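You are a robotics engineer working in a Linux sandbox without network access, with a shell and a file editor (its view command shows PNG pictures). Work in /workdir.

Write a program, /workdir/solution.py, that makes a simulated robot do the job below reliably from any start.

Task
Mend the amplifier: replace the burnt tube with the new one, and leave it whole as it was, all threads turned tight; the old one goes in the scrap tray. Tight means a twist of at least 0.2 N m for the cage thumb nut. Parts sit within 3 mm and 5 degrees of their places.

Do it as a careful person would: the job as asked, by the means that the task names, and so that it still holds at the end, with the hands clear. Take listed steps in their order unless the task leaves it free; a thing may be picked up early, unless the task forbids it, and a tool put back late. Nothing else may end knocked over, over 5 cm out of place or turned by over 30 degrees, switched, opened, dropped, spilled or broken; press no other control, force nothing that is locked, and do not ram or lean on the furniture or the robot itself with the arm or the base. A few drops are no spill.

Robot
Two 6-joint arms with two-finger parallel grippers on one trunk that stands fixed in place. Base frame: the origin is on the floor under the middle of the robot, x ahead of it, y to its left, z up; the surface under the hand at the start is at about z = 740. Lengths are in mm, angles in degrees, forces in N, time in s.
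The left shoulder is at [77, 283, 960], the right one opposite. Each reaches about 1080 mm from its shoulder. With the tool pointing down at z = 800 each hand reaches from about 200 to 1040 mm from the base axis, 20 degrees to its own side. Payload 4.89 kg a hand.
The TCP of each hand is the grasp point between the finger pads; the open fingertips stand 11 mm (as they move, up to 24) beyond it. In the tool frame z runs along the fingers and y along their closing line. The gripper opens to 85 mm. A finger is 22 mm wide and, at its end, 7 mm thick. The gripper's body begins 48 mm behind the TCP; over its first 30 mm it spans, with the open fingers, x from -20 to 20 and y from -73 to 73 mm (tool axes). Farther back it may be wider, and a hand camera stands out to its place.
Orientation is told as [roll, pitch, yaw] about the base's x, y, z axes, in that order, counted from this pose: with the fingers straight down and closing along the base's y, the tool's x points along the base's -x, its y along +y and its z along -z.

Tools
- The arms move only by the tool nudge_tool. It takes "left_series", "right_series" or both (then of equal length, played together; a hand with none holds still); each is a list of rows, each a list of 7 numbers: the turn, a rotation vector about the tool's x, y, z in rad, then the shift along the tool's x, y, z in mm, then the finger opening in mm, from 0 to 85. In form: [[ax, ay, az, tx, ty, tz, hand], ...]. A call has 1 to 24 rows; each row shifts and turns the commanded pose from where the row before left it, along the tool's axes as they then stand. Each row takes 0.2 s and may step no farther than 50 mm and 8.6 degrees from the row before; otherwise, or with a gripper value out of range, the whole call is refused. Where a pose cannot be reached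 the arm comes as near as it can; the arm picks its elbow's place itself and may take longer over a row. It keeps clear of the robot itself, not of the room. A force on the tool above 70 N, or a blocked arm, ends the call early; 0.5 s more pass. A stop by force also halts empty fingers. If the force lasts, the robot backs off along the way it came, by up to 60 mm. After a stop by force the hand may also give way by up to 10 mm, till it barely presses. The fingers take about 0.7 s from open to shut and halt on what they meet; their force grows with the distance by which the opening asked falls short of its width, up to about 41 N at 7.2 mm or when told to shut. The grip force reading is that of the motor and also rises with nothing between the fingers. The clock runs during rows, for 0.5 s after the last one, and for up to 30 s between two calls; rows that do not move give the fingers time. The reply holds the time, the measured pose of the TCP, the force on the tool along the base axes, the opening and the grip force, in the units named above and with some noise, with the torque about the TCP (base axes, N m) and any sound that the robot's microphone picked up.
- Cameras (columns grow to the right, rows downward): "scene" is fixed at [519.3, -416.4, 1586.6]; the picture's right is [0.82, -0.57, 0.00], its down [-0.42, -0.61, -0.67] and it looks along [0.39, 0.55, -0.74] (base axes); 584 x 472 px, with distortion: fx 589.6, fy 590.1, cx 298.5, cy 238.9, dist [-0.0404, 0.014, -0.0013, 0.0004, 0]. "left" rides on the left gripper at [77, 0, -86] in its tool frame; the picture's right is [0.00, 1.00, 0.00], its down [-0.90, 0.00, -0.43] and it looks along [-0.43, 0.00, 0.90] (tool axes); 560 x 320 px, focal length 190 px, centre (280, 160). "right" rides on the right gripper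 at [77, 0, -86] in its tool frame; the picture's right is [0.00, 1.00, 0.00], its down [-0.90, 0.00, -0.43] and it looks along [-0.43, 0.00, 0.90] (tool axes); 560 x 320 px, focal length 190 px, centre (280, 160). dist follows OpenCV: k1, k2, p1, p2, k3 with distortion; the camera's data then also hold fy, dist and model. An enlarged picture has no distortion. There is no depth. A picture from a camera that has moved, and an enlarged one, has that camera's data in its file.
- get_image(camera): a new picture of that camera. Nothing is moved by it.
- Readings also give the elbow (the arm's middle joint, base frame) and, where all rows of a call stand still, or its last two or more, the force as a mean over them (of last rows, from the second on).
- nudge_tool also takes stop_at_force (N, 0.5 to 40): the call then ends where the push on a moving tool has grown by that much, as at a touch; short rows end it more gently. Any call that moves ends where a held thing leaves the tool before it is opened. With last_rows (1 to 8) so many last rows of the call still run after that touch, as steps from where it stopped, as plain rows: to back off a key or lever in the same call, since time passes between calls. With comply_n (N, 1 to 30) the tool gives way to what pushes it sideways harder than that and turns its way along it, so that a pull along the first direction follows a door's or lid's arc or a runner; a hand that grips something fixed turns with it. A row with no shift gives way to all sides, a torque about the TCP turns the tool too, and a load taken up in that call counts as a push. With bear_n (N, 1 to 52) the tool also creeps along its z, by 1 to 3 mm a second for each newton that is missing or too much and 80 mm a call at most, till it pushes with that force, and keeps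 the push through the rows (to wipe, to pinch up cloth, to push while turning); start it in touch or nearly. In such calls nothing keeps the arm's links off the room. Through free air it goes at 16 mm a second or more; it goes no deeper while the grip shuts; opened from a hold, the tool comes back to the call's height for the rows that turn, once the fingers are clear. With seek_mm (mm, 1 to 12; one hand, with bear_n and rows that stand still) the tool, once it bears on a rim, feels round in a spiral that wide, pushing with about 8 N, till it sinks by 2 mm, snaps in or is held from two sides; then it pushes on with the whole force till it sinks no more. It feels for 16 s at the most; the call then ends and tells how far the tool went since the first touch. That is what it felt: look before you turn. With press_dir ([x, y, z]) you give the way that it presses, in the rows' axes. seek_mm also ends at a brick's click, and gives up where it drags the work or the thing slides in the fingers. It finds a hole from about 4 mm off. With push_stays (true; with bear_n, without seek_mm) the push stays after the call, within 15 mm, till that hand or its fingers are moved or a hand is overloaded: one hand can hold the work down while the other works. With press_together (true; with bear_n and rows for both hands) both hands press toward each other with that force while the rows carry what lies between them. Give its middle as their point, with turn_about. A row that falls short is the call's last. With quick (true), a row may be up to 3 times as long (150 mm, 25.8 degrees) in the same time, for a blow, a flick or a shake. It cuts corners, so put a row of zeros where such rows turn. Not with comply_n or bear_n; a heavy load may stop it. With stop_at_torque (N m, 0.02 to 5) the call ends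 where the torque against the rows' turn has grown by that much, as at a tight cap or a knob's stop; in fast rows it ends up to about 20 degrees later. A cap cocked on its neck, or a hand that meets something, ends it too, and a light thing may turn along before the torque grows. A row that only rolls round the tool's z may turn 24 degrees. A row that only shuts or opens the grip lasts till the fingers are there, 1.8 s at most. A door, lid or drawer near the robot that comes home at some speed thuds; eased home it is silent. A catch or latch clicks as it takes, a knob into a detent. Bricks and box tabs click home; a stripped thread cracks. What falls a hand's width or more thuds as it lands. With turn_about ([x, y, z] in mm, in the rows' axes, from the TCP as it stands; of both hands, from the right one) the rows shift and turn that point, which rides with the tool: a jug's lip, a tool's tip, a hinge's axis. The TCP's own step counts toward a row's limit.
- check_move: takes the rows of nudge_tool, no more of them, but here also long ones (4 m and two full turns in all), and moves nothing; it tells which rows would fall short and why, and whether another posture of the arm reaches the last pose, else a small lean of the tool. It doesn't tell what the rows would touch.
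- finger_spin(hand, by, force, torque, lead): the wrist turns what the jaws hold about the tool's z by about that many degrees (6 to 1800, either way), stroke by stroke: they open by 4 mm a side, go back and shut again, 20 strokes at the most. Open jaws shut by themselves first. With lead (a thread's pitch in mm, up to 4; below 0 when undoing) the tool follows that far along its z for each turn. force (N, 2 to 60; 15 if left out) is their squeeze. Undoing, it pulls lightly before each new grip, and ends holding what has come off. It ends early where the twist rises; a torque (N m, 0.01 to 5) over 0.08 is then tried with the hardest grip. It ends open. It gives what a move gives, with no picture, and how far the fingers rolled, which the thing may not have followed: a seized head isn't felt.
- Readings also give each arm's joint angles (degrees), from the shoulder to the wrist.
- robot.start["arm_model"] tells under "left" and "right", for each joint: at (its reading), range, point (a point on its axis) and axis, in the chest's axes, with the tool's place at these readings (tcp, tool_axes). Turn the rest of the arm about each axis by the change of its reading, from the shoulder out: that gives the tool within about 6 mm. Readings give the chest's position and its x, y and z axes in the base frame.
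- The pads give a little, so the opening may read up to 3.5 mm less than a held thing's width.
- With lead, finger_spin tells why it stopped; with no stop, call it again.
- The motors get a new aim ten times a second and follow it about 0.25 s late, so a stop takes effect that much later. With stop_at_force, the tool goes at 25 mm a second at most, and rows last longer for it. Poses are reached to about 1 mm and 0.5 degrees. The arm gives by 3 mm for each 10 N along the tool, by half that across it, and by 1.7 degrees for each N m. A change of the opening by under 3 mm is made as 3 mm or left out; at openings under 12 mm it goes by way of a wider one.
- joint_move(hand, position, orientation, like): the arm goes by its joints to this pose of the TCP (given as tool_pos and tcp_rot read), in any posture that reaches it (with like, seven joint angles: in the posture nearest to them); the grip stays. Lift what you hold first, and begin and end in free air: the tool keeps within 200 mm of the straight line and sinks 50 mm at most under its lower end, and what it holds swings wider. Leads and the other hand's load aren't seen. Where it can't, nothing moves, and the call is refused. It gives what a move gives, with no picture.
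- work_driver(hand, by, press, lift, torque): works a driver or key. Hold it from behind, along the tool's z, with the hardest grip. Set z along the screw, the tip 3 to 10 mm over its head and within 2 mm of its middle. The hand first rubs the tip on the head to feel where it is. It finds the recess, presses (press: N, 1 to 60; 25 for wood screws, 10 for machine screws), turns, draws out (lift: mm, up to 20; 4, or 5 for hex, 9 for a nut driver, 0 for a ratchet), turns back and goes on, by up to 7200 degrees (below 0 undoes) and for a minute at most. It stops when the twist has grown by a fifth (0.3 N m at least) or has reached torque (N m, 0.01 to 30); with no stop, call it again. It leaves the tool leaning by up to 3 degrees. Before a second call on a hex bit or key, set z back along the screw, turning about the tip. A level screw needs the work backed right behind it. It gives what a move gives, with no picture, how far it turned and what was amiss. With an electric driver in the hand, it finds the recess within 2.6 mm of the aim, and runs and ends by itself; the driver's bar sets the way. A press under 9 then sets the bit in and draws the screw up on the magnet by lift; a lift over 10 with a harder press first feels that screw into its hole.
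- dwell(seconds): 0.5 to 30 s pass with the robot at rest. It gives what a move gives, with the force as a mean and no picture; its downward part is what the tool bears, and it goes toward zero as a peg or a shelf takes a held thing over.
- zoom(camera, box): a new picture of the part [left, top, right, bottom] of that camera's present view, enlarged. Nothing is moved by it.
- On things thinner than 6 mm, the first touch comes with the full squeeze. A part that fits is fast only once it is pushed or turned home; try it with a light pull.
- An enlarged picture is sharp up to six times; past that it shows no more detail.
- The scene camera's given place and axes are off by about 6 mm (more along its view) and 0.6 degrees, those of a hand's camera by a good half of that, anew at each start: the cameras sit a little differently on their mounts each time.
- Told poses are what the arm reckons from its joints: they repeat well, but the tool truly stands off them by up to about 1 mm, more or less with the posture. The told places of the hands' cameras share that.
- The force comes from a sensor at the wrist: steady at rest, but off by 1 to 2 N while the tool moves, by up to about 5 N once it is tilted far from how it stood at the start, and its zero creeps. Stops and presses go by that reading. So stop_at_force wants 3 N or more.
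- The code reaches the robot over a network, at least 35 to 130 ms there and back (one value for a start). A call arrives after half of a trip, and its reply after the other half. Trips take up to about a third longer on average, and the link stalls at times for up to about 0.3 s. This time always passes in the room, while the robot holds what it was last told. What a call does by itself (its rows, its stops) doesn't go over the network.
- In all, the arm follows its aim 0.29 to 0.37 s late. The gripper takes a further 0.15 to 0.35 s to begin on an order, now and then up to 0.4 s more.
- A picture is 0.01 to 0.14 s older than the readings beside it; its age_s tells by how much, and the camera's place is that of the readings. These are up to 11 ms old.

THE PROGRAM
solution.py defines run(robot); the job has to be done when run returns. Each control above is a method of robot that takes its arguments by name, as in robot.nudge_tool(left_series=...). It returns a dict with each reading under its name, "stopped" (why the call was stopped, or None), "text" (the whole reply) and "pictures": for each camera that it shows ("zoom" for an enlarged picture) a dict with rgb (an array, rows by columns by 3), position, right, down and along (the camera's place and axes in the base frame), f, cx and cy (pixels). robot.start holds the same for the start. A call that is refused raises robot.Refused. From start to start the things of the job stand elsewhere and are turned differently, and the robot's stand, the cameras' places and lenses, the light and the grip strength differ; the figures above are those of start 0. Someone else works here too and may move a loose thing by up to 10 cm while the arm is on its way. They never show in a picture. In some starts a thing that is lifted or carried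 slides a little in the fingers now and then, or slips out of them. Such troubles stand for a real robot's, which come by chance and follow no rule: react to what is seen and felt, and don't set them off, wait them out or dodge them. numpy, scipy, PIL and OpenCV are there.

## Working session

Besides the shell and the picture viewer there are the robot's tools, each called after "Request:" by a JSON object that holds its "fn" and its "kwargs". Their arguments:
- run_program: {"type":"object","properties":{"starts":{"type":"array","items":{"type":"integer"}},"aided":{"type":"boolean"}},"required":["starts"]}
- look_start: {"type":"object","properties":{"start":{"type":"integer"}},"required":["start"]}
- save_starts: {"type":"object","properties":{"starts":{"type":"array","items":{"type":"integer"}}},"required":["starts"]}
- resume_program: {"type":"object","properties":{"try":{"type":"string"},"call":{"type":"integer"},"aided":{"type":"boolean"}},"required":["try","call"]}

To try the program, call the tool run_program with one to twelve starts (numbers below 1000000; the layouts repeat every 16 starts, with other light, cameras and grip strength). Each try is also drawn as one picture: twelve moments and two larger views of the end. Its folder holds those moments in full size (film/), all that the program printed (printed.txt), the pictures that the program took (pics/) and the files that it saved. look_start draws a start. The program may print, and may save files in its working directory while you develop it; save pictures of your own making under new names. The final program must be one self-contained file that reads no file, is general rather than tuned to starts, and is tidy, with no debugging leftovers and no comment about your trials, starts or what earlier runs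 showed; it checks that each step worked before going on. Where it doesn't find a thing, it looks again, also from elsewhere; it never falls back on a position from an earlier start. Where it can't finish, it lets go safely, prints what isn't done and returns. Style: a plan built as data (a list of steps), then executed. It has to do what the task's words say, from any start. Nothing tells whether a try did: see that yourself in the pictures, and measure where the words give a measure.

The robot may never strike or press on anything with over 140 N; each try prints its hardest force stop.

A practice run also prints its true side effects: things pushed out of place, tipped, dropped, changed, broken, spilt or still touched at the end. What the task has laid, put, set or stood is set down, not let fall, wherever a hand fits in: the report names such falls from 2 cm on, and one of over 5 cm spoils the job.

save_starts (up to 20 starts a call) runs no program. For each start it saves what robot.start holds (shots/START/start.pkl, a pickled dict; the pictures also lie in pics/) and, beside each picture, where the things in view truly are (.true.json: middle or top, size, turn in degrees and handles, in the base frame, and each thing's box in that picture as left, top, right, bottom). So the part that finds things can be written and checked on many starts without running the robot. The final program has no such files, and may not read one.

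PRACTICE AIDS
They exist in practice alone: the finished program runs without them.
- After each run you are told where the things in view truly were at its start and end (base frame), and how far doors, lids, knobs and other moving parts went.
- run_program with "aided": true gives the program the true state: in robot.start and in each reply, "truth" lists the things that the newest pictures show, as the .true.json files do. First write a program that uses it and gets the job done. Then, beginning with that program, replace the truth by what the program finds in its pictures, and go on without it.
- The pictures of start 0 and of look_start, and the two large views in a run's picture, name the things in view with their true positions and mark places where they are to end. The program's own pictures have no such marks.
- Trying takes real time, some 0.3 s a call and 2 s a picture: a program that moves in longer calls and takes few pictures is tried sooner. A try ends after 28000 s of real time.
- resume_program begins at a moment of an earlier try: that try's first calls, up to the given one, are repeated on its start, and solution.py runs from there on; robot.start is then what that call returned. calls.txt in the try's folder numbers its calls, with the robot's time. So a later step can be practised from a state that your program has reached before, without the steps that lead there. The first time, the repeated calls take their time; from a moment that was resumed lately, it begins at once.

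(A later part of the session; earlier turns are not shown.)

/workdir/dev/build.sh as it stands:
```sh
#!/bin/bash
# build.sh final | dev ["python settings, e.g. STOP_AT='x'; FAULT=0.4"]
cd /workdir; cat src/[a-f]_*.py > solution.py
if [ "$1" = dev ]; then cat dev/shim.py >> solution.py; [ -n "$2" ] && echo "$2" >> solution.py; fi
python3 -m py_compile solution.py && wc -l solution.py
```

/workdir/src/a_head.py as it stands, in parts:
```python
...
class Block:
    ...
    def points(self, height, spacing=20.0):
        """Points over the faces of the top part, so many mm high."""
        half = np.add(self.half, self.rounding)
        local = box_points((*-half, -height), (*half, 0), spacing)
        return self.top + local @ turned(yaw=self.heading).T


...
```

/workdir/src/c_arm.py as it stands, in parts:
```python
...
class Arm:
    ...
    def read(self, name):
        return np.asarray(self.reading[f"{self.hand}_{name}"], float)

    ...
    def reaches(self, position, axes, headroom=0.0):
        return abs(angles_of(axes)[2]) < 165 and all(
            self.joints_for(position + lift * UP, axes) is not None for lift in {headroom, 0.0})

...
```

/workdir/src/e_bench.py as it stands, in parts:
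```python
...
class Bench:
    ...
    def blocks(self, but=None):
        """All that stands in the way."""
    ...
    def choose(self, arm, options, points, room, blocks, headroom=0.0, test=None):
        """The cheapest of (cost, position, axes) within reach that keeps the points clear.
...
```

```bash
cd /workdir; sed -n 311,600p src/e_bench.py
```

```text
        arm.dropped = False

    def pick(self, arm, thing, options, width=None):
        """Grasps a loose thing in the best of these poses."""
        hand = arm.points((width or thing.kind.width) + thing.kind.margin)
        swept = np.vstack([hand, hand - [0, 0, APPROACH / 2], hand - [0, 0, APPROACH]])
        try:
            pose = self.choose(arm, options, swept, 3.0, self.blocks(thing), 45)
        except NoRoom:
            thing.astray = True
            raise
        self.grasp(arm, thing, *pose, width)

    def grips(self, arm, thing, turns, leans=(0,), rolls=(0,), slides=(0,), width=None):
        """(cost, position, axes) for gripping a loose thing from above."""
        reach, yaw = fingertip_reach(width or thing.kind.width), angles_of(arm.aim[1])[2]
        for turn, lean, roll in itertools.product(turns, leans, rolls):
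            axes = attitude(thing.heading + turn, lean, roll)
            effort = abs(wrapped(thing.heading + turn - yaw)) / 500 + abs(lean) / 25 + abs(roll) / 20
            for slide, (rank, depth) in itertools.product(slides, enumerate(thing.kind.depths)):
                position = thing.middle + slide * toward(thing.heading) + (depth - reach) * axes[:, 2]
                yield effort + abs(slide) / thing.kind.radius * 4 + rank / 2, position, axes

    def pick_upright(self, arm, thing):
        """Takes a loose nut, can or cage squarely from above."""
        self.find(arm, thing, yaw=self.heading + (90 if thing.kind.disc else 0))
        if thing.kind.righting:
            thing.astray = True
            raise Trouble(f"the {thing.name} has fallen over")
        self.pick(arm, thing, self.grips(arm, thing, range(0, 360, 30 if thing.kind.disc else 180)))

    def pick_anyhow(self, arm, thing):
        """Takes a loose thing, leaning as its neighbours ask, and by its ends if hemmed in."""
        kind, leans = thing.kind, range(-30, 31, 10)
        turns = range(0, 360, 30 if kind.disc else 180)
        rolls = range(-24, 25, 8) if kind.rolls else (0,)
        slides = np.unique(np.linspace(-1, 1, 9) * min(kind.half[0], 45))
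        try:
            self.pick(arm, thing, self.grips(arm, thing, turns, leans, rolls, slides))
        except NoRoom:
            if not kind.rolls:
                raise
            self.pick(arm, thing, self.grips(arm, thing, (90, 270), leans, width=kind.length), kind.length)

    def grip_fitted(self, thing, yaw=None):
        """Takes hold of a part where it sits in the amplifier."""
        arm, kind = self.use(self.left), thing.kind
        if kind.rolls:
            axes = attitude(self.heading, 45)
            self.grasp(arm, thing, slanted_grip(thing.home - 4.5 * UP, axes), axes,
                       own_axes=turned(0, -90, self.heading))
        else:
            position = thing.home + (fingertip_reach(kind.width) - kind.depths[0]) * UP
            self.grasp(arm, thing, position, attitude(thing.heading if yaw is None else yaw))
        return arm

    def lift_off(self, arm):
        """Draws the held part straight up off its socket or studs."""
        thing, start = arm.hold.thing, arm.aim[0]
        caught = arm.feel(start + 32 * UP, thing.kind.pull)
        self.check_hold(arm)
        if caught:
            arm.feel(start)
            raise Trouble(f"the {thing.name} is caught")
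        thing.fitted = False

    # ---- putting

    def release(self, arm):
        hold, arm.hold = arm.hold, None
        arm.grip(hold.width + hold.thing.kind.margin)

    def set_down(self, arm, middle, tilt=0.0):
        """Lowers the held thing till it is borne and lets go; False if the place is taken."""
        hold, thing, options = arm.hold, arm.hold.thing, []
        rolls = range(-40, 41, 4) if thing.kind.rolls else (tilt,)
        for turn, roll in itertools.product(range(-180, 180, 30), rolls):
            axes = turned(roll, 0, self.heading + 90 + turn) @ hold.axes.T
            swing = abs(angles_of(axes)[2] - angles_of(arm.aim[1])[2])
            cost = swing / 500 + (0 if thing.kind.disc else abs(turn) / 60) + 4 * abs(axes[2, 1]) + axes[2, 2]
            options.append((cost, middle - axes @ hold.middle + 36 * UP, axes))
        above, axes = self.choose(arm, options, arm.points(0), 10, self.blocks(), 20)
        self.travel(arm, above, axes)
        arm.settle(above, axes)
        arm.feel(above - 54 * UP)
        self.check_hold(arm)
        position, axes = arm.pose
        if above[2] - position[2] < 20:
            return False
        thing.middle = np.array([*(position + axes @ hold.middle)[:2], middle[2]])
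        thing.heading = heading_of(axes @ hold.axes[:, 0])
        self.release(arm)
        arm.shift(-45 * axes[:, 2], 15)
        return True

    def park(self, arm, tilt=0.0):
        """Sets the held thing down at the first parking place that is free and within reach."""
        thing = arm.hold.thing
        for ahead, left in thing.kind.places + SHARED_PLACES:
            middle = self.resting_at(thing.kind, self.at(ahead, left, 0))
            if all(other.block().beside(middle) > thing.kind.radius + 35 for other in self.others()):
                with suppress(NoRoom):
                    if self.set_down(arm, middle, tilt):
                        return
        raise Trouble(f"there is no free place for the {thing.name}")

    def probe(self, arm, seat, rim, slack):
        """Lowers the held thing till it is borne, sidestepping what it only grazes.

        Returns how far above the seat it has stopped. slack is the force read in free air.
        """
        height = np.inf
        for _ in range(5):
            arm.feel(np.array([*arm.aim[0][:2], seat[2] - 12]))
            self.check_hold(arm)
            before, height = height, arm.pose[0][2] - seat[2]
            push = arm.read("force") - slack
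            aside = np.hypot(*push[:2])
            if height < rim / 2:
                break
            if aside > max(1.5, push[2]):
                arm.shift(0.9 * push * [1, 1, 0] / aside)
            elif height < 1.4 * rim or before - height < 0.7:
                break
        return height

    def feel_in(self, arm, middle, axes, above, rim, spacing, stretch):
        """Lowers the held thing onto its seat; where it lands on the rim, it tries all round.

        It goes by feel from so far above, and stops higher by rim where it misses. The tries
        lie spacing apart, and reach farther by stretch where the thing can shift in the fingers.
        Returns the force read in free air.
        """
        seat, across = middle - axes @ arm.hold.middle, axes[:, 1]
        grid = [(i + j % 2 / 2, 0.87 * j) for i, j in itertools.product(range(-8, 9), range(-4, 5))]
        grid.sort(key=lambda offset: np.hypot(offset[0], stretch * offset[1]))
        places = [seat + spacing * (i * np.cross(across, UP) + j * across) for i, j in grid[:50]]
        self.travel(arm, seat + above * UP, axes)
        slack, hover, stops, expected = arm.read("force"), above, [], 0.0
        while places and sum(height > 3 * rim for height, _ in stops) < 8:
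            place = places.pop(0)
            arm.settle(place + hover * UP, axes)
            height = self.probe(arm, seat, rim, slack)
            if height < expected + rim / 2:
                return slack
            lowest, best = min(stops + [(height, place)], key=lambda stop: stop[0])
            steps = [other - lowest for other, _ in stops + [(height, place)]]
            if lowest < 14 and not expected and any(0.75 * rim < step < 1.3 * rim for step in steps):
                if lowest == height:    # it has slid in the fingers, and the rim lies higher too
                    return slack
                expected = lowest
                places.insert(0, best)
            stops.append((height, place))
            hover = max(height for height, _ in stops[-6:]) + 2.5
            arm.shift((hover - height) * UP)
        raise Trouble(f"the {arm.hold.thing.name} does not find its seat")

    def press_home(self, arm, top, slack):
        """Pushes the held can or tube down till it snaps in, at need with the fingertips."""
        thing = arm.hold.thing
        snapped = arm.push_down(slack)
        self.mark_fitted(thing)
        self.release(arm)
        arm.shift(-APPROACH * arm.aim[1][:, 2], 15)
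        if not snapped:
            thing.astray, touch = True, top + fingertip_reach(0) * UP
            self.travel(arm, touch + 20 * UP, attitude(self.heading + 90), 0.0)
            slack = arm.read("force")
            arm.feel(touch - 4 * UP)
            if arm.pose[0][2] - touch[2] > 5 or not arm.push_down(slack):
                raise Trouble(f"the {thing.name} does not snap in")
            thing.astray = False

    # ---- after a mishap

    def roughness(self, arm, middle, along, across):
        """How uneven a face looks that reaches so far to either side of its middle."""
        a, b = np.meshgrid(np.linspace(-1, 1, 120), np.linspace(-1, 1, 40))
        points = middle + a[..., None] * along + b[..., None] * across
        colours = arm.zoom(ring(middle, np.linalg.norm(along) + 25)).colours(points)
        return float(np.log(colours[..., 0] + 10).std())

    def point_at_top(self, arm, thing):
        """Turns a fallen can's or cage's heading so that its plain end counts as the top."""
        kind, upright, looks = thing.kind, thing.postures[0], []
        centre = thing.middle + (kind.height / 2 - kind.rise) * UP
        for turn in (0, 180):
            out = turned(yaw=thing.heading + turn) @ turned(*kind.righting) @ UP
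            face = centre + upright.height / 2 * out
            self.aim_camera(arm, face, 15, 160, heading_of(-out), 25, 50, spread=30)
            looks.append(self.roughness(arm, face, upright.length / 3 * np.cross(out, UP),
                                        kind.height / 3 * UP))
        thing.heading += 180 * (looks[0] > looks[1])

    def pick_slanted(self, arm, thing, point):
        """Grasps a round thing so that it can be set down with its heading turned upward."""
        poses = attitude(thing.heading, -45), attitude(thing.heading + 180, 45)
        self.pick(arm, thing, [(0, slanted_grip(point, axes), axes) for axes in poses])

    def tip(self, arm, turn, posture):
        """Parks the held thing in another posture, whose axes are that turn of its own."""
        hold, thing = arm.hold, arm.hold.thing
        centre = hold.middle + (thing.kind.height / 2 - thing.kind.rise) * hold.axes[:, 2]
        hold.axes, thing.kind = hold.axes @ turned(*turn), posture
        hold.middle = centre + (posture.rise - posture.height / 2) * hold.axes[:, 2]
        self.park(arm, CAGE_TILT if CAGE in thing.postures else 0.0)

    def stand_up(self, thing):
        """Gives a fallen nut, can or cage a quarter turn, or notes that it stands upright."""
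        arm = self.use(self.left)
        self.find(arm, thing)
        kind, upright = thing.kind, thing.postures[0]
        if kind is CAGE and self.roughness(arm, thing.middle, 62 * toward(thing.heading),
                                           22 * toward(thing.heading + 90)) > 0.18:
            self.pick(arm, thing, self.grips(arm, thing, (0, 180)))
            self.tip(arm, CAGE_ON_SIDE.righting, CAGE_ON_SIDE)
        elif kind is upright:
            thing.astray = False
        else:
            if upright is not NUT:
                self.point_at_top(arm, thing)
            if kind.rolls:
                self.pick_slanted(arm, thing, thing.middle + 4.5 * toward(thing.heading))
            else:
                self.pick(arm, thing, self.grips(arm, thing, (0, 180)))
            self.tip(arm, kind.righting, upright)

    def lay_on_edge(self, arm, nut):
        """Tips a nut that lies upside down, so that it can be stood up the right way."""
        self.find(arm, nut)
        nut.heading, nut.astray = self.heading + 90, True
        self.pick_slanted(arm, nut, nut.middle - 2 * UP)
        self.tip(arm, NUT_ON_EDGE.righting, NUT_ON_EDGE)

    def fetch(self, thing):
        """Brings a loose thing to a parking place with whichever hand can get at it."""
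        for arm in sorted((self.left, self.right), key=lambda arm: apart(arm.hinges[0], thing.middle)):
            with suppress(NoRoom, NotSeen):
                self.find(self.use(arm), thing)
                if not self.scrapped(thing):
                    self.pick_anyhow(arm, thing)
                    self.park(arm)
                thing.astray = len(thing.postures) > 1    # it may have fallen over
                return
        raise Trouble(f"no hand finds a way to take the {thing.name}")

    def gather(self):
        """Brings what has fallen or sits badly back to a parking place, upright."""
        for thing in self.things.values():
            if thing.astray and thing.fitted:
                try:
                    self.grip_fitted(thing)
                except Trouble:
                    thing.fitted, thing.middle = False, self.resting_at(thing.kind, thing.home)
                else:
                    thing.astray = False
                    self.lift_off(self.left)
                    self.park(self.left)
            if thing.astray:
                self.fetch(thing)
            for _ in range(4):
                if thing.astray:
                    self.stand_up(thing)
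            if thing.astray:
                raise Trouble(f"the {thing.name} does not stand upright")

    def let_go(self):
        """Frees both hands: what they carry is parked, or else set down where it is."""
        for arm in (self.left, self.right):
            try:
                self.check_hold(arm)
                if arm.hold and not arm.hold.thing.fitted:
                    self.park(arm)
            except Trouble:
                if arm.hold:
                    arm.feel(arm.pose[0] - 250 * UP)
                    thing = arm.hold.thing
                    thing.middle, thing.astray = self.resting_at(thing.kind, arm.pose[0]), True
            if arm.hold:
                self.release(arm)


APPROACH = 36.0
CAGE_TILT = -24.0    # the hand cannot turn the cage farther, and from here it tips upright


def slanted_grip(point, axes):
    """Where the hand holds a round thing at 45 degrees, so that it can both stand and lie."""
    return point - 21.5 * axes[:, 2]
```

```bash
cd /workdir; cat src/f_steps.py; cat dev/shim.py; cat dev/plan_test.py; cat dev/tr.py
```

```text
# ---------------------------------------------------------------------------- the steps

NUT_SPACING, THREAD_PITCH, THREAD_LENGTH = 148.0, 1.0, 6.0
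STROKE = 300.0
TIGHT, TIGHT_ENOUGH = 0.3, 0.25    # N m


def spot_nuts(arm):
    """The tops of the left and the right thumb nut, as far as the uncorrected camera tells."""
    for x, y, yaw in ((800, 190, 0), (780, 300, -25), (760, 90, 0), (680, 190, 0)):
        arm.follow([(np.array([x, y, TABLE_HEIGHT + 280]), attitude(yaw, 10))])
        middle, nuts = np.array([x + 40, y, TABLE_HEIGHT + Bench.NUT_TOP - Bench.TABLE]), []
        for place in spots(arm.look(), middle, 230, "shiny brass", NUT.width)[:6]:
            fit = NUT.measure(arm.zoom(ring(place, 38)), place, 22)
            if fit:
                for other in nuts:
                    if abs(apart(other, fit[0]) - NUT_SPACING) < 10:
                        return sorted((other, fit[0]), key=lambda nut: -nut[1])
                nuts.append(fit[0])
    raise Trouble("the thumb nuts are not to be seen")


def measure_amplifier(bench):
    """Finds the two nuts, and by them the amplifier and the left camera's true mount."""
    for arm in (bench.left, bench.right):
        arm.balance(np.array([660.0, arm.pose[0][1] / 2, TABLE_HEIGHT]))
    arm = bench.use(bench.left)
    if bench.origin is not None:
        bench.travel(arm, np.array(bench.REST["left"]), attitude(0))
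    bench.place_amplifier(spot_nuts(arm))
    for name in ("left nut", "right nut", "cage", "can", "burnt tube"):
        bench.mark_fitted(bench.things[name])
    views = ((0, 0, 35, 55), (0, -60, 0, 29), (0, -130, 0, 0), (1, -60, 0, 29), (1, 30, 10, 35),
             (1, 90, 0, 0), (0, 150, -30, -5), (0, 120, 0, 29), (0, 40, 0, 29))
    nuts = bench.calibrate(arm, [bench.things["left nut"], bench.things["right nut"]], views)
    if abs(apart(*nuts) - NUT_SPACING) > 2:
        raise Trouble("the thumb nuts were not measured well")
    nuts[:, 2] = nuts[:, 2].mean()
    bench.place_amplifier(nuts)
    bench.first_offset = bench.chassis_offset()


def follow_amplifier(bench):
    """The chassis stands loose, and the work may have shifted it."""
    with suppress(Trouble):
        ahead, left, turn = bench.chassis_offset() - bench.first_offset
        nuts = [turned(yaw=turn) @ [0, side * NUT_SPACING / 2, bench.NUT_TOP] for side in (1, -1)]
        bench.place_amplifier([bench.at(*nut + [ahead, left, 0]) for nut in nuts])


def survey_supplies(bench):
    """Corrects the right camera by the tube stand, and finds the tray and the new tube."""
    arm, stand = bench.use(bench.right), bench.things["stand"]
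    bench.find(arm, stand, bench.at(-20, -220, 0))
    views = ((0, 130, 0, 0), (0, 90, 0, 29), (0, 30, 35, 50), (0, -20, 0, 29), (0, -80, 0, 0),
             (0, -140, -30, 0), (0, -150, 0, 29))
    stand.middle = bench.calibrate(arm, [stand], views)[0]
    bench.find(arm, bench.things["tray"], bench.at(30, -260, 0))
    bench.find(arm, bench.things["new tube"], bench.at(-40, -220, 0))


def stroke_middle(arm, place):
    """The yaw about which the wrist has room for a whole stroke."""
    joints = arm.joints_for(place, attitude(0))
    if joints is None:
        raise Trouble("the nut is out of reach")
    return float(np.clip(-joints[5], -12, 12))


def next_stroke(bench, arm, angle, height, pushes):
    """Takes a fresh grip on the nut, nearer to its axis by the forces felt in the last stroke."""
    centre = arm.aim[0][:2] + 0.1 * np.mean(pushes, axis=0)[:2]
    arm.regrip(NUT.width + NUT.margin, angle, np.array([*centre, height]))
    bench.check_hold(arm)


def undo_nut(bench, name):
    nut = bench.things[name]
    if not nut.fitted:
        return
    arm = bench.grip_fitted(nut, stroke_middle(bench.left, nut.home) - STROKE / 2)
    bottom, lead = arm.aim[0][2], THREAD_PITCH * STROKE / 360
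    for stroke in range(1, 16):
        push = arm.read("force")
        if arm.spin(-STROKE):
            raise Trouble(f"the {name} does not turn")
        pushes = push, arm.read("force")
        if stroke * lead > THREAD_LENGTH or bench.setbacks:
            arm.shift(4 * UP, 2)
            if pushes[1][2] - arm.read("force")[2] < 2.5:
                bench.lift_off(arm)
                return bench.park(arm)
        next_stroke(bench, arm, STROKE, bottom + min(stroke * lead, THREAD_LENGTH), pushes)
    raise Trouble(f"the {name} does not come off")


def take_off(bench, name):
    thing = bench.things[name]
    if thing.fitted:
        arm = bench.grip_fitted(thing)
        bench.lift_off(arm)
        bench.park(arm)


def scrap_burnt_tube(bench):
    arm, tube, tray = bench.use(bench.right), bench.things["burnt tube"], bench.things["tray"]
    for _ in range(2):
        bench.find(arm, tray)
        bench.find(arm, tube)
        if bench.scrapped(tube):
            tube.astray = False
            return
        bench.pick_anyhow(arm, tube)
        if not bench.set_down(arm, tray.middle + (4 + tube.kind.rise - TRAY.rise) * UP):
            raise Trouble("something is in the way in the tray")
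    raise Trouble("the burnt tube is not in the tray")


def fetch_new_tube(bench):
    bench.fetch(bench.things["new tube"])


def plug_in_new_tube(bench):
    arm, tube = bench.use(bench.left), bench.things["new tube"]
    bench.find(arm, tube, yaw=tube.heading, lean=-25)
    axes = attitude(tube.heading, -45)
    bench.pick(arm, tube, [(0, slanted_grip(tube.middle - 4.5 * toward(tube.heading), axes), axes)])
    arm.snapped = False
    slack = bench.feel_in(arm, tube.home, attitude(bench.heading, 45), 20, 7.0, 1.4, 2.5)
    bench.press_home(arm, bench.at(0, 0, bench.TUBE_TOP), slack)


def put_on_can(bench):
    arm, can = bench.use(bench.left), bench.things["can"]
    bench.pick_upright(arm, can)
    arm.snapped = False
    slack = bench.feel_in(arm, can.home, attitude(bench.heading + 90), 68, 8.5, 1.6, 1.2)
    bench.press_home(arm, can.home, slack)


def put_on_cage(bench):
    arm, cage = bench.use(bench.left), bench.things["cage"]
    bench.pick_upright(arm, cage)
    axes = turned(yaw=bench.heading + 90) @ arm.hold.axes.T
    bench.feel_in(arm, cage.home, axes, 99, 13.5, 1.5, 1.5)
    bench.mark_fitted(cage)
    bench.release(arm)


def screw_on_nut(bench, name):
    arm, nut = bench.use(bench.left), bench.things[name]
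    undo_nut(bench, name)    # where an attempt has left it jammed
    bench.pick_upright(arm, nut)
    first = stroke_middle(arm, nut.home) + STROKE / 2
    bench.feel_in(arm, nut.home + THREAD_LENGTH * UP, attitude(first), 18, 6.7, 1.1, 1.2)
    centre = arm.pose[0] + arm.pose[1] @ arm.hold.middle
    if centre[2] < nut.home[2] + THREAD_LENGTH / 3:    # it has dropped past the thread
        bench.lift_off(arm)
        bench.park(arm)
        bench.lay_on_edge(arm, nut)
        raise Trouble(f"the {name} was upside down")
    bench.mark_fitted(nut)
    bottom = nut.home[2] + fingertip_reach(NUT.width) - NUT.depths[0]
    arm.regrip(NUT.width + NUT.margin, 0, np.array([*centre[:2], bottom + THREAD_LENGTH]))
    depth, twist = 0.0, 0.0
    for _ in range(20):
        push, step = arm.read("force"), 23.5 if depth < THREAD_LENGTH - 1.5 else 8.0
        if arm.spin(STROKE, step, stop_at_torque=0.12):
            for _ in range(10):
                twist = max(twist, arm.read("ft_torque")[2])
                if twist < TIGHT:
                    arm.spin(1.0)
        swept = first - angles_of(arm.aim[1])[2]
        depth += THREAD_PITCH * swept / 360
        if twist >= TIGHT:
            break
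        next_stroke(bench, arm, -swept, bottom + max(THREAD_LENGTH - depth, 0), (push, arm.read("force")))
    if twist < TIGHT_ENOUGH or depth < THREAD_LENGTH - 1:
        raise Trouble(f"the {name} does not come tight on the cage")
    bench.release(arm)


def withdraw(bench):
    for arm in (bench.left, bench.right):
        bench.rest(arm)


PLAN = [
    ("measure the amplifier", measure_amplifier),
    ("find the tray and the new tube", survey_supplies),
    ("undo the left nut", undo_nut, "left nut"),
    ("undo the right nut", undo_nut, "right nut"),
    ("take off the cage", take_off, "cage"),
    ("take off the screening can", take_off, "can"),
    ("pull the burnt tube", take_off, "burnt tube"),
    ("lay the burnt tube in the scrap tray", scrap_burnt_tube),
    ("fetch the new tube", fetch_new_tube),
    ("check the amplifier's place", follow_amplifier),
    ("plug in the new tube", plug_in_new_tube),
    ("check the amplifier's place", follow_amplifier),
    ("put on the screening can", put_on_can),
    ("check the amplifier's place", follow_amplifier),
    ("put on the cage", put_on_cage),
    ("tighten the right nut", screw_on_nut, "right nut"),
    ("tighten the left nut", screw_on_nut, "left nut"),
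    ("withdraw the hands", withdraw),
]
ATTEMPTS = 10


def carry_out(robot, bench, what, action, *arguments):
    """Tries one step a few times and tells whether it got done."""
    for attempt in range(ATTEMPTS):
        bench.setbacks = attempt
        try:
            if attempt and action not in (measure_amplifier, withdraw):
                bench.gather()
                follow_amplifier(bench)
            action(bench, *arguments)
            return True
        except (Trouble, robot.Refused) as trouble:
            print(f"{what}: {trouble}")
            bench.let_go()
    return False


def run(robot):
    bench = Bench(robot)
    for number, step in enumerate(PLAN):
        if not carry_out(robot, bench, *step):
            print("Not done:", "; ".join(what for what, *_ in PLAN[number:]))
            carry_out(robot, bench, *PLAN[-1])
            return
    print("The amplifier is mended.")


# ---- development logging (not part of the final program)
import pickle as _pk, traceback as _tb, time as _tm
LOG = []
FAULT = 0.0; FAULT_ONLY = None; NO_PUSH = False; FAULT_SEED = 0; FAULT_ROWS = (3, 30)
_B = [None]; _STEP = ['']
class _Rec:
    def __init__(s, robot):
        s._r = robot; s.start = robot.start; s.Refused = robot.Refused; s.truth = {}; s.clock = 0; s.n = 0; s.last_truth = None
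        s.rng = np.random.default_rng([int(abs(sum(robot.start['left_tool_pos']) * 10)), int(np.asarray(robot.start['pictures']['scene']['rgb']).sum()), FAULT_SEED])
        s.hold = None; s.left = None; s.done = set()
    def raw(s, name, **k):
        r = getattr(s._r, name)(**k); s.n += 1; s.clock = r.get('clock', s.clock)
        if 'truth' in r: s.last_truth = r['truth']
        e = dict(t='call', n=s.n, name=name, clock=s.clock, args={a: (len(b) if a.endswith('series') else b) for a, b in k.items()})
        for h in ('left', 'right'):
            if h + '_series' in k:
                e.update(hand=h, pos=r[h+'_tool_pos'], rot=r[h+'_tcp_rot'], F=r[h+'_force'], T=r[h+'_ft_torque'], w=r[h+'_width'], stopped=r['stopped'],
                         extra=[l for l in r['text'].split('\n') if 'allow a turn' not in l and not l.startswith(('left_', 'right_', 'chest', 'clock', 'stopped'))])
        LOG.append(e)
        return r
    def landed(s, r, fake):
        t = None
        if 'truth' in r:
            s.raw('dwell', seconds=1.5); t = s.raw('get_image', camera='scene')['truth']
        LOG.append(dict(t='slip', n=s.n, truth=t or [], fake=fake))
    def nudge_tool(s, **k):
        key = [a for a in k if a.endswith('series')][0]; hand = key[:-7]; arm = getattr(_B[0], hand); rows = k[key]; hold = arm.hold
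        if hold is not s.hold:
            s.hold = hold; s.left = None
            if hold and _STEP[0] not in s.done and (not FAULT_ONLY or any(w in _STEP[0] for w in FAULT_ONLY)) and s.rng.random() < FAULT:
                s.left = int(s.rng.integers(*FAULT_ROWS))
        if hold and s.left is not None and not hold.thing.fitted and len(k) == 1:
            for i, row in enumerate(rows):
                if np.linalg.norm(row[3:6]) > 5 and row[6] == 0:
                    s.left -= 1
                    if s.left < 0:
                        s.left = None; s.done.add(_STEP[0]); w = hold.width + 9
                        s.raw('nudge_tool', **{key: rows[:i] + [row[:6] + [w], [0.] * 6 + [w], [0.] * 6 + [w]]})
                        r = s.raw('nudge_tool', **{key: [[0.] * 7]})
                        if r[hand + '_width'] < hold.width - 6:
                            r = dict(r); r['stopped'] = 'the held thing left the tool (injected)'; s.landed(r, True); return r
                        return s.raw('nudge_tool', **{key: rows[i + 1:] or [[0.] * 7]})
        r = s.raw('nudge_tool', **k)
        if 'left the tool' in (r.get('stopped') or ''): s.landed(r, False)
        return r
    def __getattr__(s, name):
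        return lambda **k: s.raw(name, **k)
def _pack(v):
    p = dict(v.picture); p['rgb'] = cv2.imencode('.png', np.asarray(p['rgb']))[1]
    return dict(picture=p, tool_axes=v.tool_axes, gains=v.gains, position=v.position, axes=v.axes, hidden=cv2.imencode('.png', v.hidden)[1])
_run, _carry, _measure, _spots, _cal, _fp, _fd, _pd, _let = run, carry_out, Kind.measure, spots, Arm.calibrate, fit_pattern, fit_disc, Arm.push_down, Bench.let_go
_R = [None]; _raw = [None]
_KN = {id(v): k for k, v in list(globals().items()) if isinstance(v, Kind)}
def fit_pattern(*a):
    _raw[0] = _fp(*a); return _raw[0]
def fit_disc(*a):
    _raw[0] = _fd(*a); return _raw[0]
def _m(self, view, guess, reach):
    out = _measure(self, view, guess, reach)
    LOG.append(dict(t='measure', n=_R[0].n, name=_KN[id(self)], view=_pack(view), guess=guess.copy(), reach=reach, out=out, raw=_raw[0], truth=_R[0].last_truth))
    return out
Kind.measure = _m
def spots(view, middle, half, name, size):
    out = _spots(view, middle, half, name, size)
    LOG.append(dict(t='spots', n=_R[0].n, view=_pack(view), args=(middle.copy(), half, name, size), out=out, truth=_R[0].last_truth))
    return out
def _c(self, sightings, marks):
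    out = _cal(self, sightings, marks)
    LOG.append(dict(t='cal', n=_R[0].n, hand=self.hand, mount=self.mount, marks=out, count=len(sightings)))
    return out
Arm.calibrate = _c
_co, _ro, _gg = Bench.chassis_offset, Bench.roughness, green_gaps
def green_gaps(view, points, outward):
    out = _gg(view, points, outward); LOG.append(dict(t='gaps', n=_R[0].n, view=_pack(view), points=points, outward=outward, out=out)); return out
def _o(self):
    out = _co(self); LOG.append(dict(t='offset', n=_R[0].n, out=out, origin=self.origin, heading=self.heading, truth=_R[0].last_truth)); return out
Bench.chassis_offset = _o
def _r(self, *a):
    out = _ro(self, *a); LOG.append(dict(t='rough', n=_R[0].n, out=out, truth=_R[0].last_truth)); return out
Bench.roughness = _r
def _p(self, slack):
    return self.snapped if NO_PUSH and self.hold else _pd(self, slack)
Arm.push_down = _p
def _state(bench):
    return dict(origin=bench.origin, heading=bench.heading, things={k: (t.middle, t.heading, t.home, t.fitted, t.astray, _KN[id(t.kind)]) for k, t in bench.things.items()},
                arms={h.hand: (h.mount, h.gains, h.aim, h.opening) for h in (bench.left, bench.right)})
def _l(self):
    import sys
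    e = sys.exc_info()
    LOG.append(dict(t='trouble', n=_R[0].n, text=str(e[1]), where=[f.name for f in _tb.extract_tb(e[2])][1:], state=_state(self)))
    return _let(self)
Bench.let_go = _l
def carry_out(robot, bench, what, *a):
    _B[0] = bench; _STEP[0] = what
    LOG.append(dict(t='step', n=robot.n, what=what, clock=robot.clock, cpu=_tm.process_time(), state=_state(bench)))
    if STOP_AT and what == STOP_AT: raise SystemExit
    return _carry(robot, bench, what, *a)
STOP_AT = None
def run(robot):
    _R[0] = _Rec(robot)
    try: _run(_R[0])
    except SystemExit: print('stopped before', STOP_AT)
    except Exception: print(_tb.format_exc()[-1200:])
    _pk.dump(LOG, open('log.pkl', 'wb'))
import sys; sys.path.insert(0,'/workdir/dev')
from rep import *
import itertools,time
m=src()
from scipy.spatial.transform import Rotation as Ro
class R:
    """kinematic mock"""
    class Refused(Exception): pass
    def __init__(s,k):
        s.start=pickle.load(open(f'/workdir/shots/{k}/start.pkl','rb')); s.r=dict(s.start); s.width=22; s.floor=None; s.rows=0
    def nudge_tool(s,**k):
        key=[a for a in k if a.endswith('series')][0]; h=key[:-7]; r=s.r=dict(s.r)
        p=np.array(r[h+'_tool_pos']); A=m.turned(*r[h+'_tcp_rot'])@m.FINGERS_DOWN; arm=getattr(s.b,h)
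        for row in k[key]:
            assert np.linalg.norm(row[3:6])<=50 and (np.degrees(np.linalg.norm(row[:3]))<=8.6 or (abs(row[0])+abs(row[1])==0 and abs(row[2])<np.radians(24))),row
            p=p+A@row[3:6]; A=A@Ro.from_rotvec(row[:3]).as_matrix(); s.rows+=1
            if arm.joints_for(p,A,5) is None: print('      unreachable',p.round(),m.angles_of(A).round())
        r[h+'_tool_pos']=p; r[h+'_tcp_rot']=m.angles_of(A); r[h+'_width']=max(row[6],s.width); r['stopped']=None; r['text']=''
        return r
def bench_of(run,k,step):
    l=logs(run)[k]; st=[e for e in l if e['t']=='step' and e['what']==step][0]['state']
    r=R(k); b=m.Bench(r); r.b=b; b.origin,b.heading=st['origin'],st['heading']
    for n,v in st['things'].items():
        t=b.things[n]; t.middle,t.heading,t.home,t.fitted=v[:4]
    g=b.grasp
    def grasp(arm,thing,position,axes,width=None,own_axes=None):
        r.width=width or thing.kind.width; print('   grasp',arm.hand,thing.name,position.round(),m.angles_of(axes).round(),width)
        return g(arm,thing,position,axes,width,own_axes)
    b.grasp=grasp
    rel=b.release
    def release(arm):
        print('   release',arm.pose[0].round(),m.angles_of(arm.pose[1]).round()); rel(arm)
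    b.release=release
    def find(arm,thing,around=None,yaw=None,lean=0.):
        kind=thing.postures[0]
        b.aim_camera(arm,b.resting_at(kind,thing.middle),min(kind.radius+3,75),kind.distance,yaw,lean)
    b.find=find
    return b
if __name__=='__main__':
    b=bench_of('016',14,'fetch the new tube'); t0=time.time()
    m.fetch_new_tube(b); print(time.time()-t0)
    for k in (1,3,6,8,9,10,11,13,15):
        for name,kind in (('cage',m.CAGE_ON_SIDE),('can',m.CAN_LYING),('left nut',m.NUT_ON_EDGE)):
            for hd in (0,180):
                b=bench_of('016',k,'pull the burnt tube'); t=b.things[name]; t.kind=kind; t.astray=True; b.roughness=lambda *a:0.05
                b.things['can'].middle=b.resting_at(m.CAN,b.at(-135,40,0))
                t.middle=b.resting_at(kind,b.at(-130,40 if name=='can' else -60,0) if name!='cage' else b.at(-170,200,0)); t.heading=70
                def pt(arm,thing):
                    thing.heading+=hd
                b.point_at_top=pt
                print(k,name,hd); t0=time.time()
                try: b.gather(); print('   ok',t.kind is t.postures[0],t.astray,round(time.time()-t0,1))
                except m.Trouble as e: print('   TROUBLE',e)
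import sys; sys.path.insert(0,'/workdir/dev')
from rep import *
# tr.py RUN [starts]: troubles and slips
L=logs(sys.argv[1]); ks=list(map(int,sys.argv[2:])) or list(L)
def ap(a,b): return np.hypot(a[0]-b[0],a[1]-b[1])
for k in ks:
    l=L[k]; print('--',k); last=None; slip=None; prev=None
    for e in l:
        if e['t']=='call' and 'pos' in e:
            last=e
            if e['stopped'] and np.linalg.norm(e['F'])>30 or 'above' in (e['stopped'] or ''): print('  FORCE',e['n'],e['pos'],e['rot'],e['F'],e['stopped'][:70])
        if e['t']=='slip': slip=e
        if e['t']=='trouble':
            s=''
            if slip:
                nm=[v for kk,v in TN.items() if kk in e['text']][0]; T=[t for t in slip['truth'] if t['name']==nm]
                s=('' if slip['fake'] else 'REAL ')+str([(np.int32(t['centre']).tolist(),int(t['yaw']),t['tilt']) for t in T]).replace(' ',''); slip=None
            line=e['text'].replace('the ','').replace('has slipped from fingers','SLIP')+' '+'/'.join(e['where'][:-1])
            print(' ',e['n'],'"' if line==prev and not s else line,np.int32(last['pos']).tolist() if line!=prev or s else '',s); prev=line
```

```bash
cd /workdir; python3 - <<'E'
p='src/e_bench.py'; s=open(p).read()
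old="""        above, axes = self.choose(arm, options, arm.points(0), 10, self.blocks(), 20)
"""
new="""        above, axes = self.choose(arm, options, arm.points(0), 10, self.blocks(), 20,
                                  lambda position, axes: arm.reaches(position - 45 * axes[:, 2], axes))
"""
assert old in s
open(p,'w').write(s.replace(old,new))
E
dev/build.sh dev; timeout 560 python3 dev/plan_test.py > /tmp/pt.txt; grep -c "ok True False" /tmp/pt.txt; grep -c unreachable /tmp/pt.txt; grep -c TROUBLE /tmp/pt.txt; grep -B4 -A1 -E "unreachable|TROUBLE" /tmp/pt.txt | head -40
```

```text
1543 solution.py
54
0
0
```

Request:
{"fn": "run_program", "kwargs": {"starts": [16,17,18,19,20,21,22,26,27,28,29,31], "aided": true}}

```text
start 16: the program ran to its end; ended at 407 s after 233 calls; force stops 0; side effects: none; picture: runs/021_start16/film.png
truly, at the start (base frame, mm): black tube cage middle [870.0, 140.0, 836.0], turned -90.0 degrees; new tube middle [857.0, -138.0, 762.0], turned -41.0 degrees; red screening can middle [870.0, 140.0, 833.0], turned -90.0 degrees; cage thumb nut middle [870.0, 214.0, 879.0], turned -90.0 degrees; cage thumb nut middle [870.0, 66.0, 879.0], turned -90.0 degrees; amp scrap top [960.0, -150.0, 755.0], turned -90.0 degrees; amplifier chassis middle [895.0, 140.0, 818.0], turned -90.0 degrees
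truly, at the end (base frame, mm): black tube cage middle [870.0, 140.0, 836.0], turned -90.0 degrees; new tube middle [857.0, -138.0, 762.0], turned -41.0 degrees; red screening can middle [870.0, 140.0, 833.0], turned -90.0 degrees; cage thumb nut middle [870.0, 214.0, 879.0], turned -90.0 degrees; cage thumb nut middle [870.0, 66.0, 879.0], turned -90.0 degrees; amp scrap top [960.0, -150.0, 755.0], turned -90.0 degrees
measure the amplifier: the left hand finds no room to get there
measure the amplifier: the left hand finds no room to get there
measure the amplifier: the left hand finds no room to get there
measure the amplifier: the left hand finds no room to get there
measure the amplifier: the left hand finds no room to get there
measure the amplifier: the left hand finds no room to get there
measure the amplifier: the left hand finds no room to get there
measure the amplifier: the left hand finds no room to get there
measure the amplifier: the left hand finds no room to get there
measure the amplifier: the left hand finds no room to get there
Not done: measure the amplifier; find the tray and the new tube; undo the left nut; undo the right nut; take off the cage; take off the screening can; pull the burnt tube; lay the burnt tube in the scrap tray; fetch the new tube; check the amplifier's place; plug in the new tube; check the amplifier's place; put on the screening can; check the amplifier's place; put on the cage; tighten the right nut; tighten the left nut; withdraw the hands

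start 17: the program ran to its end; ended at 398 s after 232 calls; force stops 0; side effects: none; picture: runs/021_start17/film.png
truly, at the start (base frame, mm): black tube cage middle [870.0, 140.0, 836.0], turned -90.0 degrees; new tube middle [877.0, -112.0, 762.0], turned 26.0 degrees; red screening can middle [870.0, 140.0, 833.0], turned -90.0 degrees; cage thumb nut middle [870.0, 214.0, 879.0], turned -90.0 degrees; cage thumb nut middle [870.0, 66.0, 879.0], turned -90.0 degrees; amp scrap top [960.0, -150.0, 755.0], turned -90.0 degrees
truly, at the end (base frame, mm): black tube cage middle [870.0, 140.0, 836.0], turned -90.0 degrees; new tube middle [877.0, -112.0, 762.0], turned 26.0 degrees; red screening can middle [870.0, 140.0, 833.0], turned -90.0 degrees; cage thumb nut middle [870.0, 214.0, 879.0], turned -90.0 degrees; cage thumb nut middle [870.0, 66.0, 879.0], turned -90.0 degrees; amp scrap top [960.0, -150.0, 755.0], turned -90.0 degrees
measure the amplifier: the left hand finds no room to get there
measure the amplifier: the left hand finds no room to get there
measure the amplifier: the left hand finds no room to get there
measure the amplifier: the left hand finds no room to get there
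measure the amplifier: the left hand finds no room to get there
measure the amplifier: the left hand finds no room to get there
measure the amplifier: the left hand finds no room to get there
measure the amplifier: the left hand finds no room to get there
measure the amplifier: the left hand finds no room to get there
measure the amplifier: the left hand finds no room to get there
Not done: measure the amplifier; find the tray and the new tube; undo the left nut; undo the right nut; take off the cage; take off the screening can; pull the burnt tube; lay the burnt tube in the scrap tray; fetch the new tube; check the amplifier's place; plug in the new tube; check the amplifier's place; put on the screening can; check the amplifier's place; put on the cage; tighten the right nut; tighten the left nut; withdraw the hands

start 18: the program ran to its end; ended at 743 s after 273 calls; force stops 0; side effects: none; picture: runs/021_start18/film.png
truly, at the start (base frame, mm): black tube cage middle [870.0, 140.0, 836.0], turned -90.0 degrees; new tube middle [861.0, -121.0, 762.0], turned 38.0 degrees; red screening can middle [870.0, 140.0, 833.0], turned -90.0 degrees; cage thumb nut middle [870.0, 214.0, 879.0], turned -90.0 degrees; cage thumb nut middle [870.0, 66.0, 879.0], turned -90.0 degrees; amp scrap top [960.0, -150.0, 755.0], turned -90.0 degrees
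truly, at the end (base frame, mm): black tube cage middle [871.0, 140.0, 836.0], turned -90.0 degrees; new tube middle [870.0, 140.0, 829.0], turned -165.0 degrees; red screening can middle [870.0, 140.0, 833.0], turned -90.0 degrees; cage thumb nut middle [870.0, 214.0, 879.0], turned 150.0 degrees; cage thumb nut middle [870.0, 66.0, 879.0], turned -159.0 degrees; burnt tube middle [961.0, -150.0, 766.0], turned 0.0 degrees; amp scrap top [960.0, -150.0, 755.0], turned -90.0 degrees
The amplifier is mended.

start 19: the program ran to its end; ended at 736 s after 263 calls; force stops 0; side effects: none; picture: runs/021_start19/film.png
truly, at the start (base frame, mm): black tube cage middle [870.0, 190.0, 836.0], turned -90.0 degrees; new tube middle [829.0, 30.0, 762.0], turned -16.0 degrees; red screening can middle [870.0, 190.0, 833.0], turned -90.0 degrees; cage thumb nut middle [870.0, 264.0, 879.0], turned -90.0 degrees; cage thumb nut middle [870.0, 116.0, 879.0], turned -90.0 degrees; amp scrap top [960.0, -100.0, 755.0], turned -90.0 degrees
truly, at the end (base frame, mm): black tube cage middle [867.0, 191.0, 836.0], turned -90.0 degrees; new tube middle [866.0, 190.0, 829.0], turned -165.0 degrees; red screening can middle [866.0, 190.0, 833.0], turned -90.0 degrees; cage thumb nut middle [866.0, 264.0, 879.0], turned -154.0 degrees; cage thumb nut middle [866.0, 116.0, 879.0], turned -163.0 degrees; burnt tube middle [958.0, -101.0, 766.0], turned 0.0 degrees; amp scrap top [960.0, -100.0, 755.0], turned -90.0 degrees
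The amplifier is mended.

start 20: the program ran to its end; ended at 204 s after 324 calls; force stops 0; side effects: none; picture: runs/021_start20/film.png
truly, at the start (base frame, mm): black tube cage middle [870.0, 140.0, 836.0], turned -90.0 degrees; new tube middle [808.0, -19.0, 762.0], turned 80.0 degrees; red screening can middle [870.0, 140.0, 833.0], turned -90.0 degrees; cage thumb nut middle [870.0, 214.0, 879.0], turned -90.0 degrees; cage thumb nut middle [870.0, 66.0, 879.0], turned -90.0 degrees; amp scrap top [951.0, -81.0, 755.0], turned -75.0 degrees
truly, at the end (base frame, mm): black tube cage middle [870.0, 140.0, 836.0], turned -90.0 degrees; new tube middle [808.0, -19.0, 762.0], turned 80.0 degrees; red screening can middle [870.0, 140.0, 833.0], turned -90.0 degrees; cage thumb nut middle [870.0, 214.0, 879.0], turned -90.0 degrees; cage thumb nut middle [870.0, 66.0, 879.0], turned -90.0 degrees; amp scrap top [951.0, -81.0, 755.0], turned -75.0 degrees
measure the amplifier: the left hand finds no room to get there
measure the amplifier: the thumb nuts are not to be seen
measure the amplifier: the thumb nuts are not to be seen
measure the amplifier: the thumb nuts are not to be seen
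measure the amplifier: the thumb nuts are not to be seen
measure the amplifier: the thumb nuts are not to be seen
measure the amplifier: the thumb nuts are not to be seen
measure the amplifier: the thumb nuts are not to be seen
measure the amplifier: the thumb nuts are not to be seen
measure the amplifier: the thumb nuts are not to be seen
Not done: measure the amplifier; find the tray and the new tube; undo the left nut; undo the right nut; take off the cage; take off the screening can; pull the burnt tube; lay the burnt tube in the scrap tray; fetch the new tube; check the amplifier's place; plug in the new tube; check the amplifier's place; put on the screening can; check the amplifier's place; put on the cage; tighten the right nut; tighten the left nut; withdraw the hands

start 21: the program ran to its end; ended at 787 s after 298 calls; force stops 0; side effects: none; picture: runs/021_start21/film.png
truly, at the start (base frame, mm): black tube cage middle [870.0, 140.0, 836.0], turned -90.0 degrees; new tube middle [881.0, -19.0, 762.0], turned 11.0 degrees; red screening can middle [870.0, 140.0, 833.0], turned -90.0 degrees; cage thumb nut middle [870.0, 214.0, 879.0], turned -90.0 degrees; cage thumb nut middle [870.0, 66.0, 879.0], turned -90.0 degrees; amp scrap top [960.0, -150.0, 755.0], turned -90.0 degrees
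truly, at the end (base frame, mm): black tube cage middle [868.0, 139.0, 836.0], turned -90.0 degrees; new tube middle [867.0, 140.0, 829.0], turned 156.0 degrees; red screening can middle [867.0, 140.0, 833.0], turned -90.0 degrees; cage thumb nut middle [868.0, 214.0, 879.0], turned -157.0 degrees; cage thumb nut middle [867.0, 66.0, 879.0], turned -174.0 degrees; burnt tube middle [956.0, -150.0, 765.0], turned 0.0 degrees; amp scrap top [960.0, -150.0, 755.0], turned -90.0 degrees
measure the amplifier: the left hand finds no room to get there
The amplifier is mended.

start 22: the program ran to its end; ended at 411 s after 232 calls; force stops 0; side effects: none; picture: runs/021_start22/film.png
truly, at the start (base frame, mm): black tube cage middle [870.0, 140.0, 836.0], turned -90.0 degrees; new tube middle [835.0, -17.0, 762.0], turned -33.0 degrees; red screening can middle [870.0, 140.0, 833.0], turned -90.0 degrees; cage thumb nut middle [870.0, 214.0, 879.0], turned -90.0 degrees; cage thumb nut middle [870.0, 66.0, 879.0], turned -90.0 degrees; amp scrap top [960.0, -150.0, 755.0], turned -90.0 degrees; amplifier chassis middle [895.0, 140.0, 818.0], turned -90.0 degrees
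truly, at the end (base frame, mm): black tube cage middle [870.0, 140.0, 836.0], turned -90.0 degrees; new tube middle [835.0, -18.0, 762.0], turned -33.0 degrees; red screening can middle [870.0, 140.0, 833.0], turned -90.0 degrees; cage thumb nut middle [870.0, 214.0, 879.0], turned -90.0 degrees; cage thumb nut middle [870.0, 66.0, 879.0], turned -90.0 degrees; amp scrap top [960.0, -150.0, 755.0], turned -90.0 degrees
measure the amplifier: the left hand finds no room to get there
measure the amplifier: the left hand finds no room to get there
measure the amplifier: the left hand finds no room to get there
measure the amplifier: the left hand finds no room to get there
measure the amplifier: the left hand finds no room to get there
measure the amplifier: the left hand finds no room to get there
measure the amplifier: the left hand finds no room to get there
measure the amplifier: the left hand finds no room to get there
measure the amplifier: the left hand finds no room to get there
measure the amplifier: the left hand finds no room to get there
Not done: measure the amplifier; find the tray and the new tube; undo the left nut; undo the right nut; take off the cage; take off the screening can; pull the burnt tube; lay the burnt tube in the scrap tray; fetch the new tube; check the amplifier's place; plug in the new tube; check the amplifier's place; put on the screening can; check the amplifier's place; put on the cage; tighten the right nut; tighten the left nut; withdraw the hands

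start 26: the program ran to its end; ended at 766 s after 285 calls; force stops 0; side effects: none; picture: runs/021_start26/film.png
truly, at the start (base frame, mm): black tube cage middle [870.0, 140.0, 836.0], turned -90.0 degrees; new tube middle [819.0, -34.0, 762.0], turned -10.0 degrees; red screening can middle [870.0, 140.0, 833.0], turned -90.0 degrees; cage thumb nut middle [870.0, 214.0, 879.0], turned -90.0 degrees; cage thumb nut middle [870.0, 66.0, 879.0], turned -90.0 degrees; amp scrap top [960.0, -150.0, 755.0], turned -90.0 degrees
truly, at the end (base frame, mm): black tube cage middle [869.0, 140.0, 836.0], turned -91.0 degrees; new tube middle [869.0, 141.0, 829.0], turned -165.0 degrees; red screening can middle [869.0, 141.0, 833.0], turned -90.0 degrees; cage thumb nut middle [870.0, 215.0, 879.0], turned -156.0 degrees; cage thumb nut middle [869.0, 67.0, 879.0], turned -174.0 degrees; burnt tube middle [960.0, -151.0, 766.0], turned 0.0 degrees; amp scrap top [960.0, -150.0, 755.0], turned -90.0 degrees
The amplifier is mended.

start 27: the program ran to its end; ended at 413 s after 237 calls; force stops 0; side effects: none; picture: runs/021_start27/film.png
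truly, at the start (base frame, mm): black tube cage middle [870.0, 140.0, 836.0], turned -90.0 degrees; new tube middle [883.0, -85.0, 762.0], turned 109.0 degrees; cage thumb nut middle [870.0, 214.0, 879.0], turned -90.0 degrees; cage thumb nut middle [870.0, 66.0, 879.0], turned -90.0 degrees; amp scrap top [960.0, -150.0, 755.0], turned -90.0 degrees
truly, at the end (base frame, mm): black tube cage middle [870.0, 140.0, 836.0], turned -90.0 degrees; new tube middle [883.0, -85.0, 762.0], turned 109.0 degrees; red screening can middle [870.0, 140.0, 833.0], turned -90.0 degrees; cage thumb nut middle [870.0, 214.0, 879.0], turned -90.0 degrees; cage thumb nut middle [870.0, 66.0, 879.0], turned -90.0 degrees; amp scrap top [960.0, -150.0, 755.0], turned -90.0 degrees
measure the amplifier: the left hand finds no room to get there
measure the amplifier: the left hand finds no room to get there
measure the amplifier: the left hand finds no room to get there
measure the amplifier: the left hand finds no room to get there
measure the amplifier: the left hand finds no room to get there
measure the amplifier: the left hand finds no room to get there
measure the amplifier: the left hand finds no room to get there
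measure the amplifier: the left hand finds no room to get there
measure the amplifier: the left hand finds no room to get there
measure the amplifier: the left hand finds no room to get there
Not done: measure the amplifier; find the tray and the new tube; undo the left nut; undo the right nut; take off the cage; take off the screening can; pull the burnt tube; lay the burnt tube in the scrap tray; fetch the new tube; check the amplifier's place; plug in the new tube; check the amplifier's place; put on the screening can; check the amplifier's place; put on the cage; tighten the right nut; tighten the left nut; withdraw the hands

start 28: the program ran to its end; ended at 794 s after 303 calls; force stops 0; side effects: none; picture: runs/021_start28/film.png
truly, at the start (base frame, mm): black tube cage middle [870.0, 140.0, 836.0], turned -90.0 degrees; new tube middle [744.0, -60.0, 751.0], turned -11.0 degrees; cage thumb nut middle [870.0, 214.0, 879.0], turned -90.0 degrees; cage thumb nut middle [870.0, 66.0, 879.0], turned -90.0 degrees; amp scrap top [933.0, -105.0, 755.0], turned 82.0 degrees; amplifier chassis middle [895.0, 140.0, 818.0], turned -90.0 degrees
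truly, at the end (base frame, mm): black tube cage middle [869.0, 141.0, 836.0], turned -90.0 degrees; new tube middle [870.0, 140.0, 829.0], turned -19.0 degrees; red screening can middle [870.0, 140.0, 833.0], turned -90.0 degrees; cage thumb nut middle [870.0, 214.0, 879.0], turned -157.0 degrees; cage thumb nut middle [869.0, 66.0, 879.0], turned -161.0 degrees; burnt tube middle [933.0, -106.0, 766.0], turned -1.0 degrees; amp scrap top [933.0, -105.0, 755.0], turned 82.0 degrees
fetch the new tube: the fingers missed the new tube
The amplifier is mended.

start 29: the program ran to its end; ended at 749 s after 267 calls; force stops 0; side effects: none; picture: runs/021_start29/film.png
truly, at the start (base frame, mm): black tube cage middle [870.0, 140.0, 836.0], turned -90.0 degrees; new tube middle [775.0, 32.0, 751.0], turned -97.0 degrees; cage thumb nut middle [870.0, 214.0, 879.0], turned -90.0 degrees; cage thumb nut middle [870.0, 66.0, 879.0], turned -90.0 degrees; amp scrap top [960.0, -150.0, 755.0], turned -90.0 degrees
truly, at the end (base frame, mm): black tube cage middle [870.0, 140.0, 836.0], turned -90.0 degrees; new tube middle [870.0, 140.0, 829.0], turned 165.0 degrees; red screening can middle [870.0, 140.0, 833.0], turned -89.0 degrees; cage thumb nut middle [870.0, 214.0, 879.0], turned -158.0 degrees; cage thumb nut middle [870.0, 66.0, 879.0], turned -172.0 degrees; burnt tube middle [960.0, -150.0, 766.0], turned 30.0 degrees; amp scrap top [960.0, -150.0, 755.0], turned -90.0 degrees
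The amplifier is mended.

start 31: the program ran to its end; ended at 734 s after 273 calls; force stops 0; side effects: none; picture: runs/021_start31/film.png
truly, at the start (base frame, mm): black tube cage middle [870.0, 140.0, 836.0], turned -90.0 degrees; new tube middle [815.0, -21.0, 762.0], turned 16.0 degrees; red screening can middle [870.0, 140.0, 833.0], turned -90.0 degrees; cage thumb nut middle [870.0, 214.0, 879.0], turned -90.0 degrees; cage thumb nut middle [870.0, 66.0, 879.0], turned -90.0 degrees; amp scrap top [960.0, -150.0, 755.0], turned -90.0 degrees; amplifier chassis middle [895.0, 140.0, 818.0], turned -90.0 degrees
truly, at the end (base frame, mm): black tube cage middle [871.0, 140.0, 836.0], turned -90.0 degrees; new tube middle [870.0, 140.0, 829.0], turned 164.0 degrees; red screening can middle [870.0, 140.0, 833.0], turned -90.0 degrees; cage thumb nut middle [870.0, 214.0, 879.0], turned -158.0 degrees; cage thumb nut middle [870.0, 66.0, 879.0], turned -175.0 degrees; burnt tube middle [960.0, -151.0, 766.0], turned 0.0 degrees; amp scrap top [960.0, -150.0, 755.0], turned -90.0 degrees
The amplifier is mended.
```

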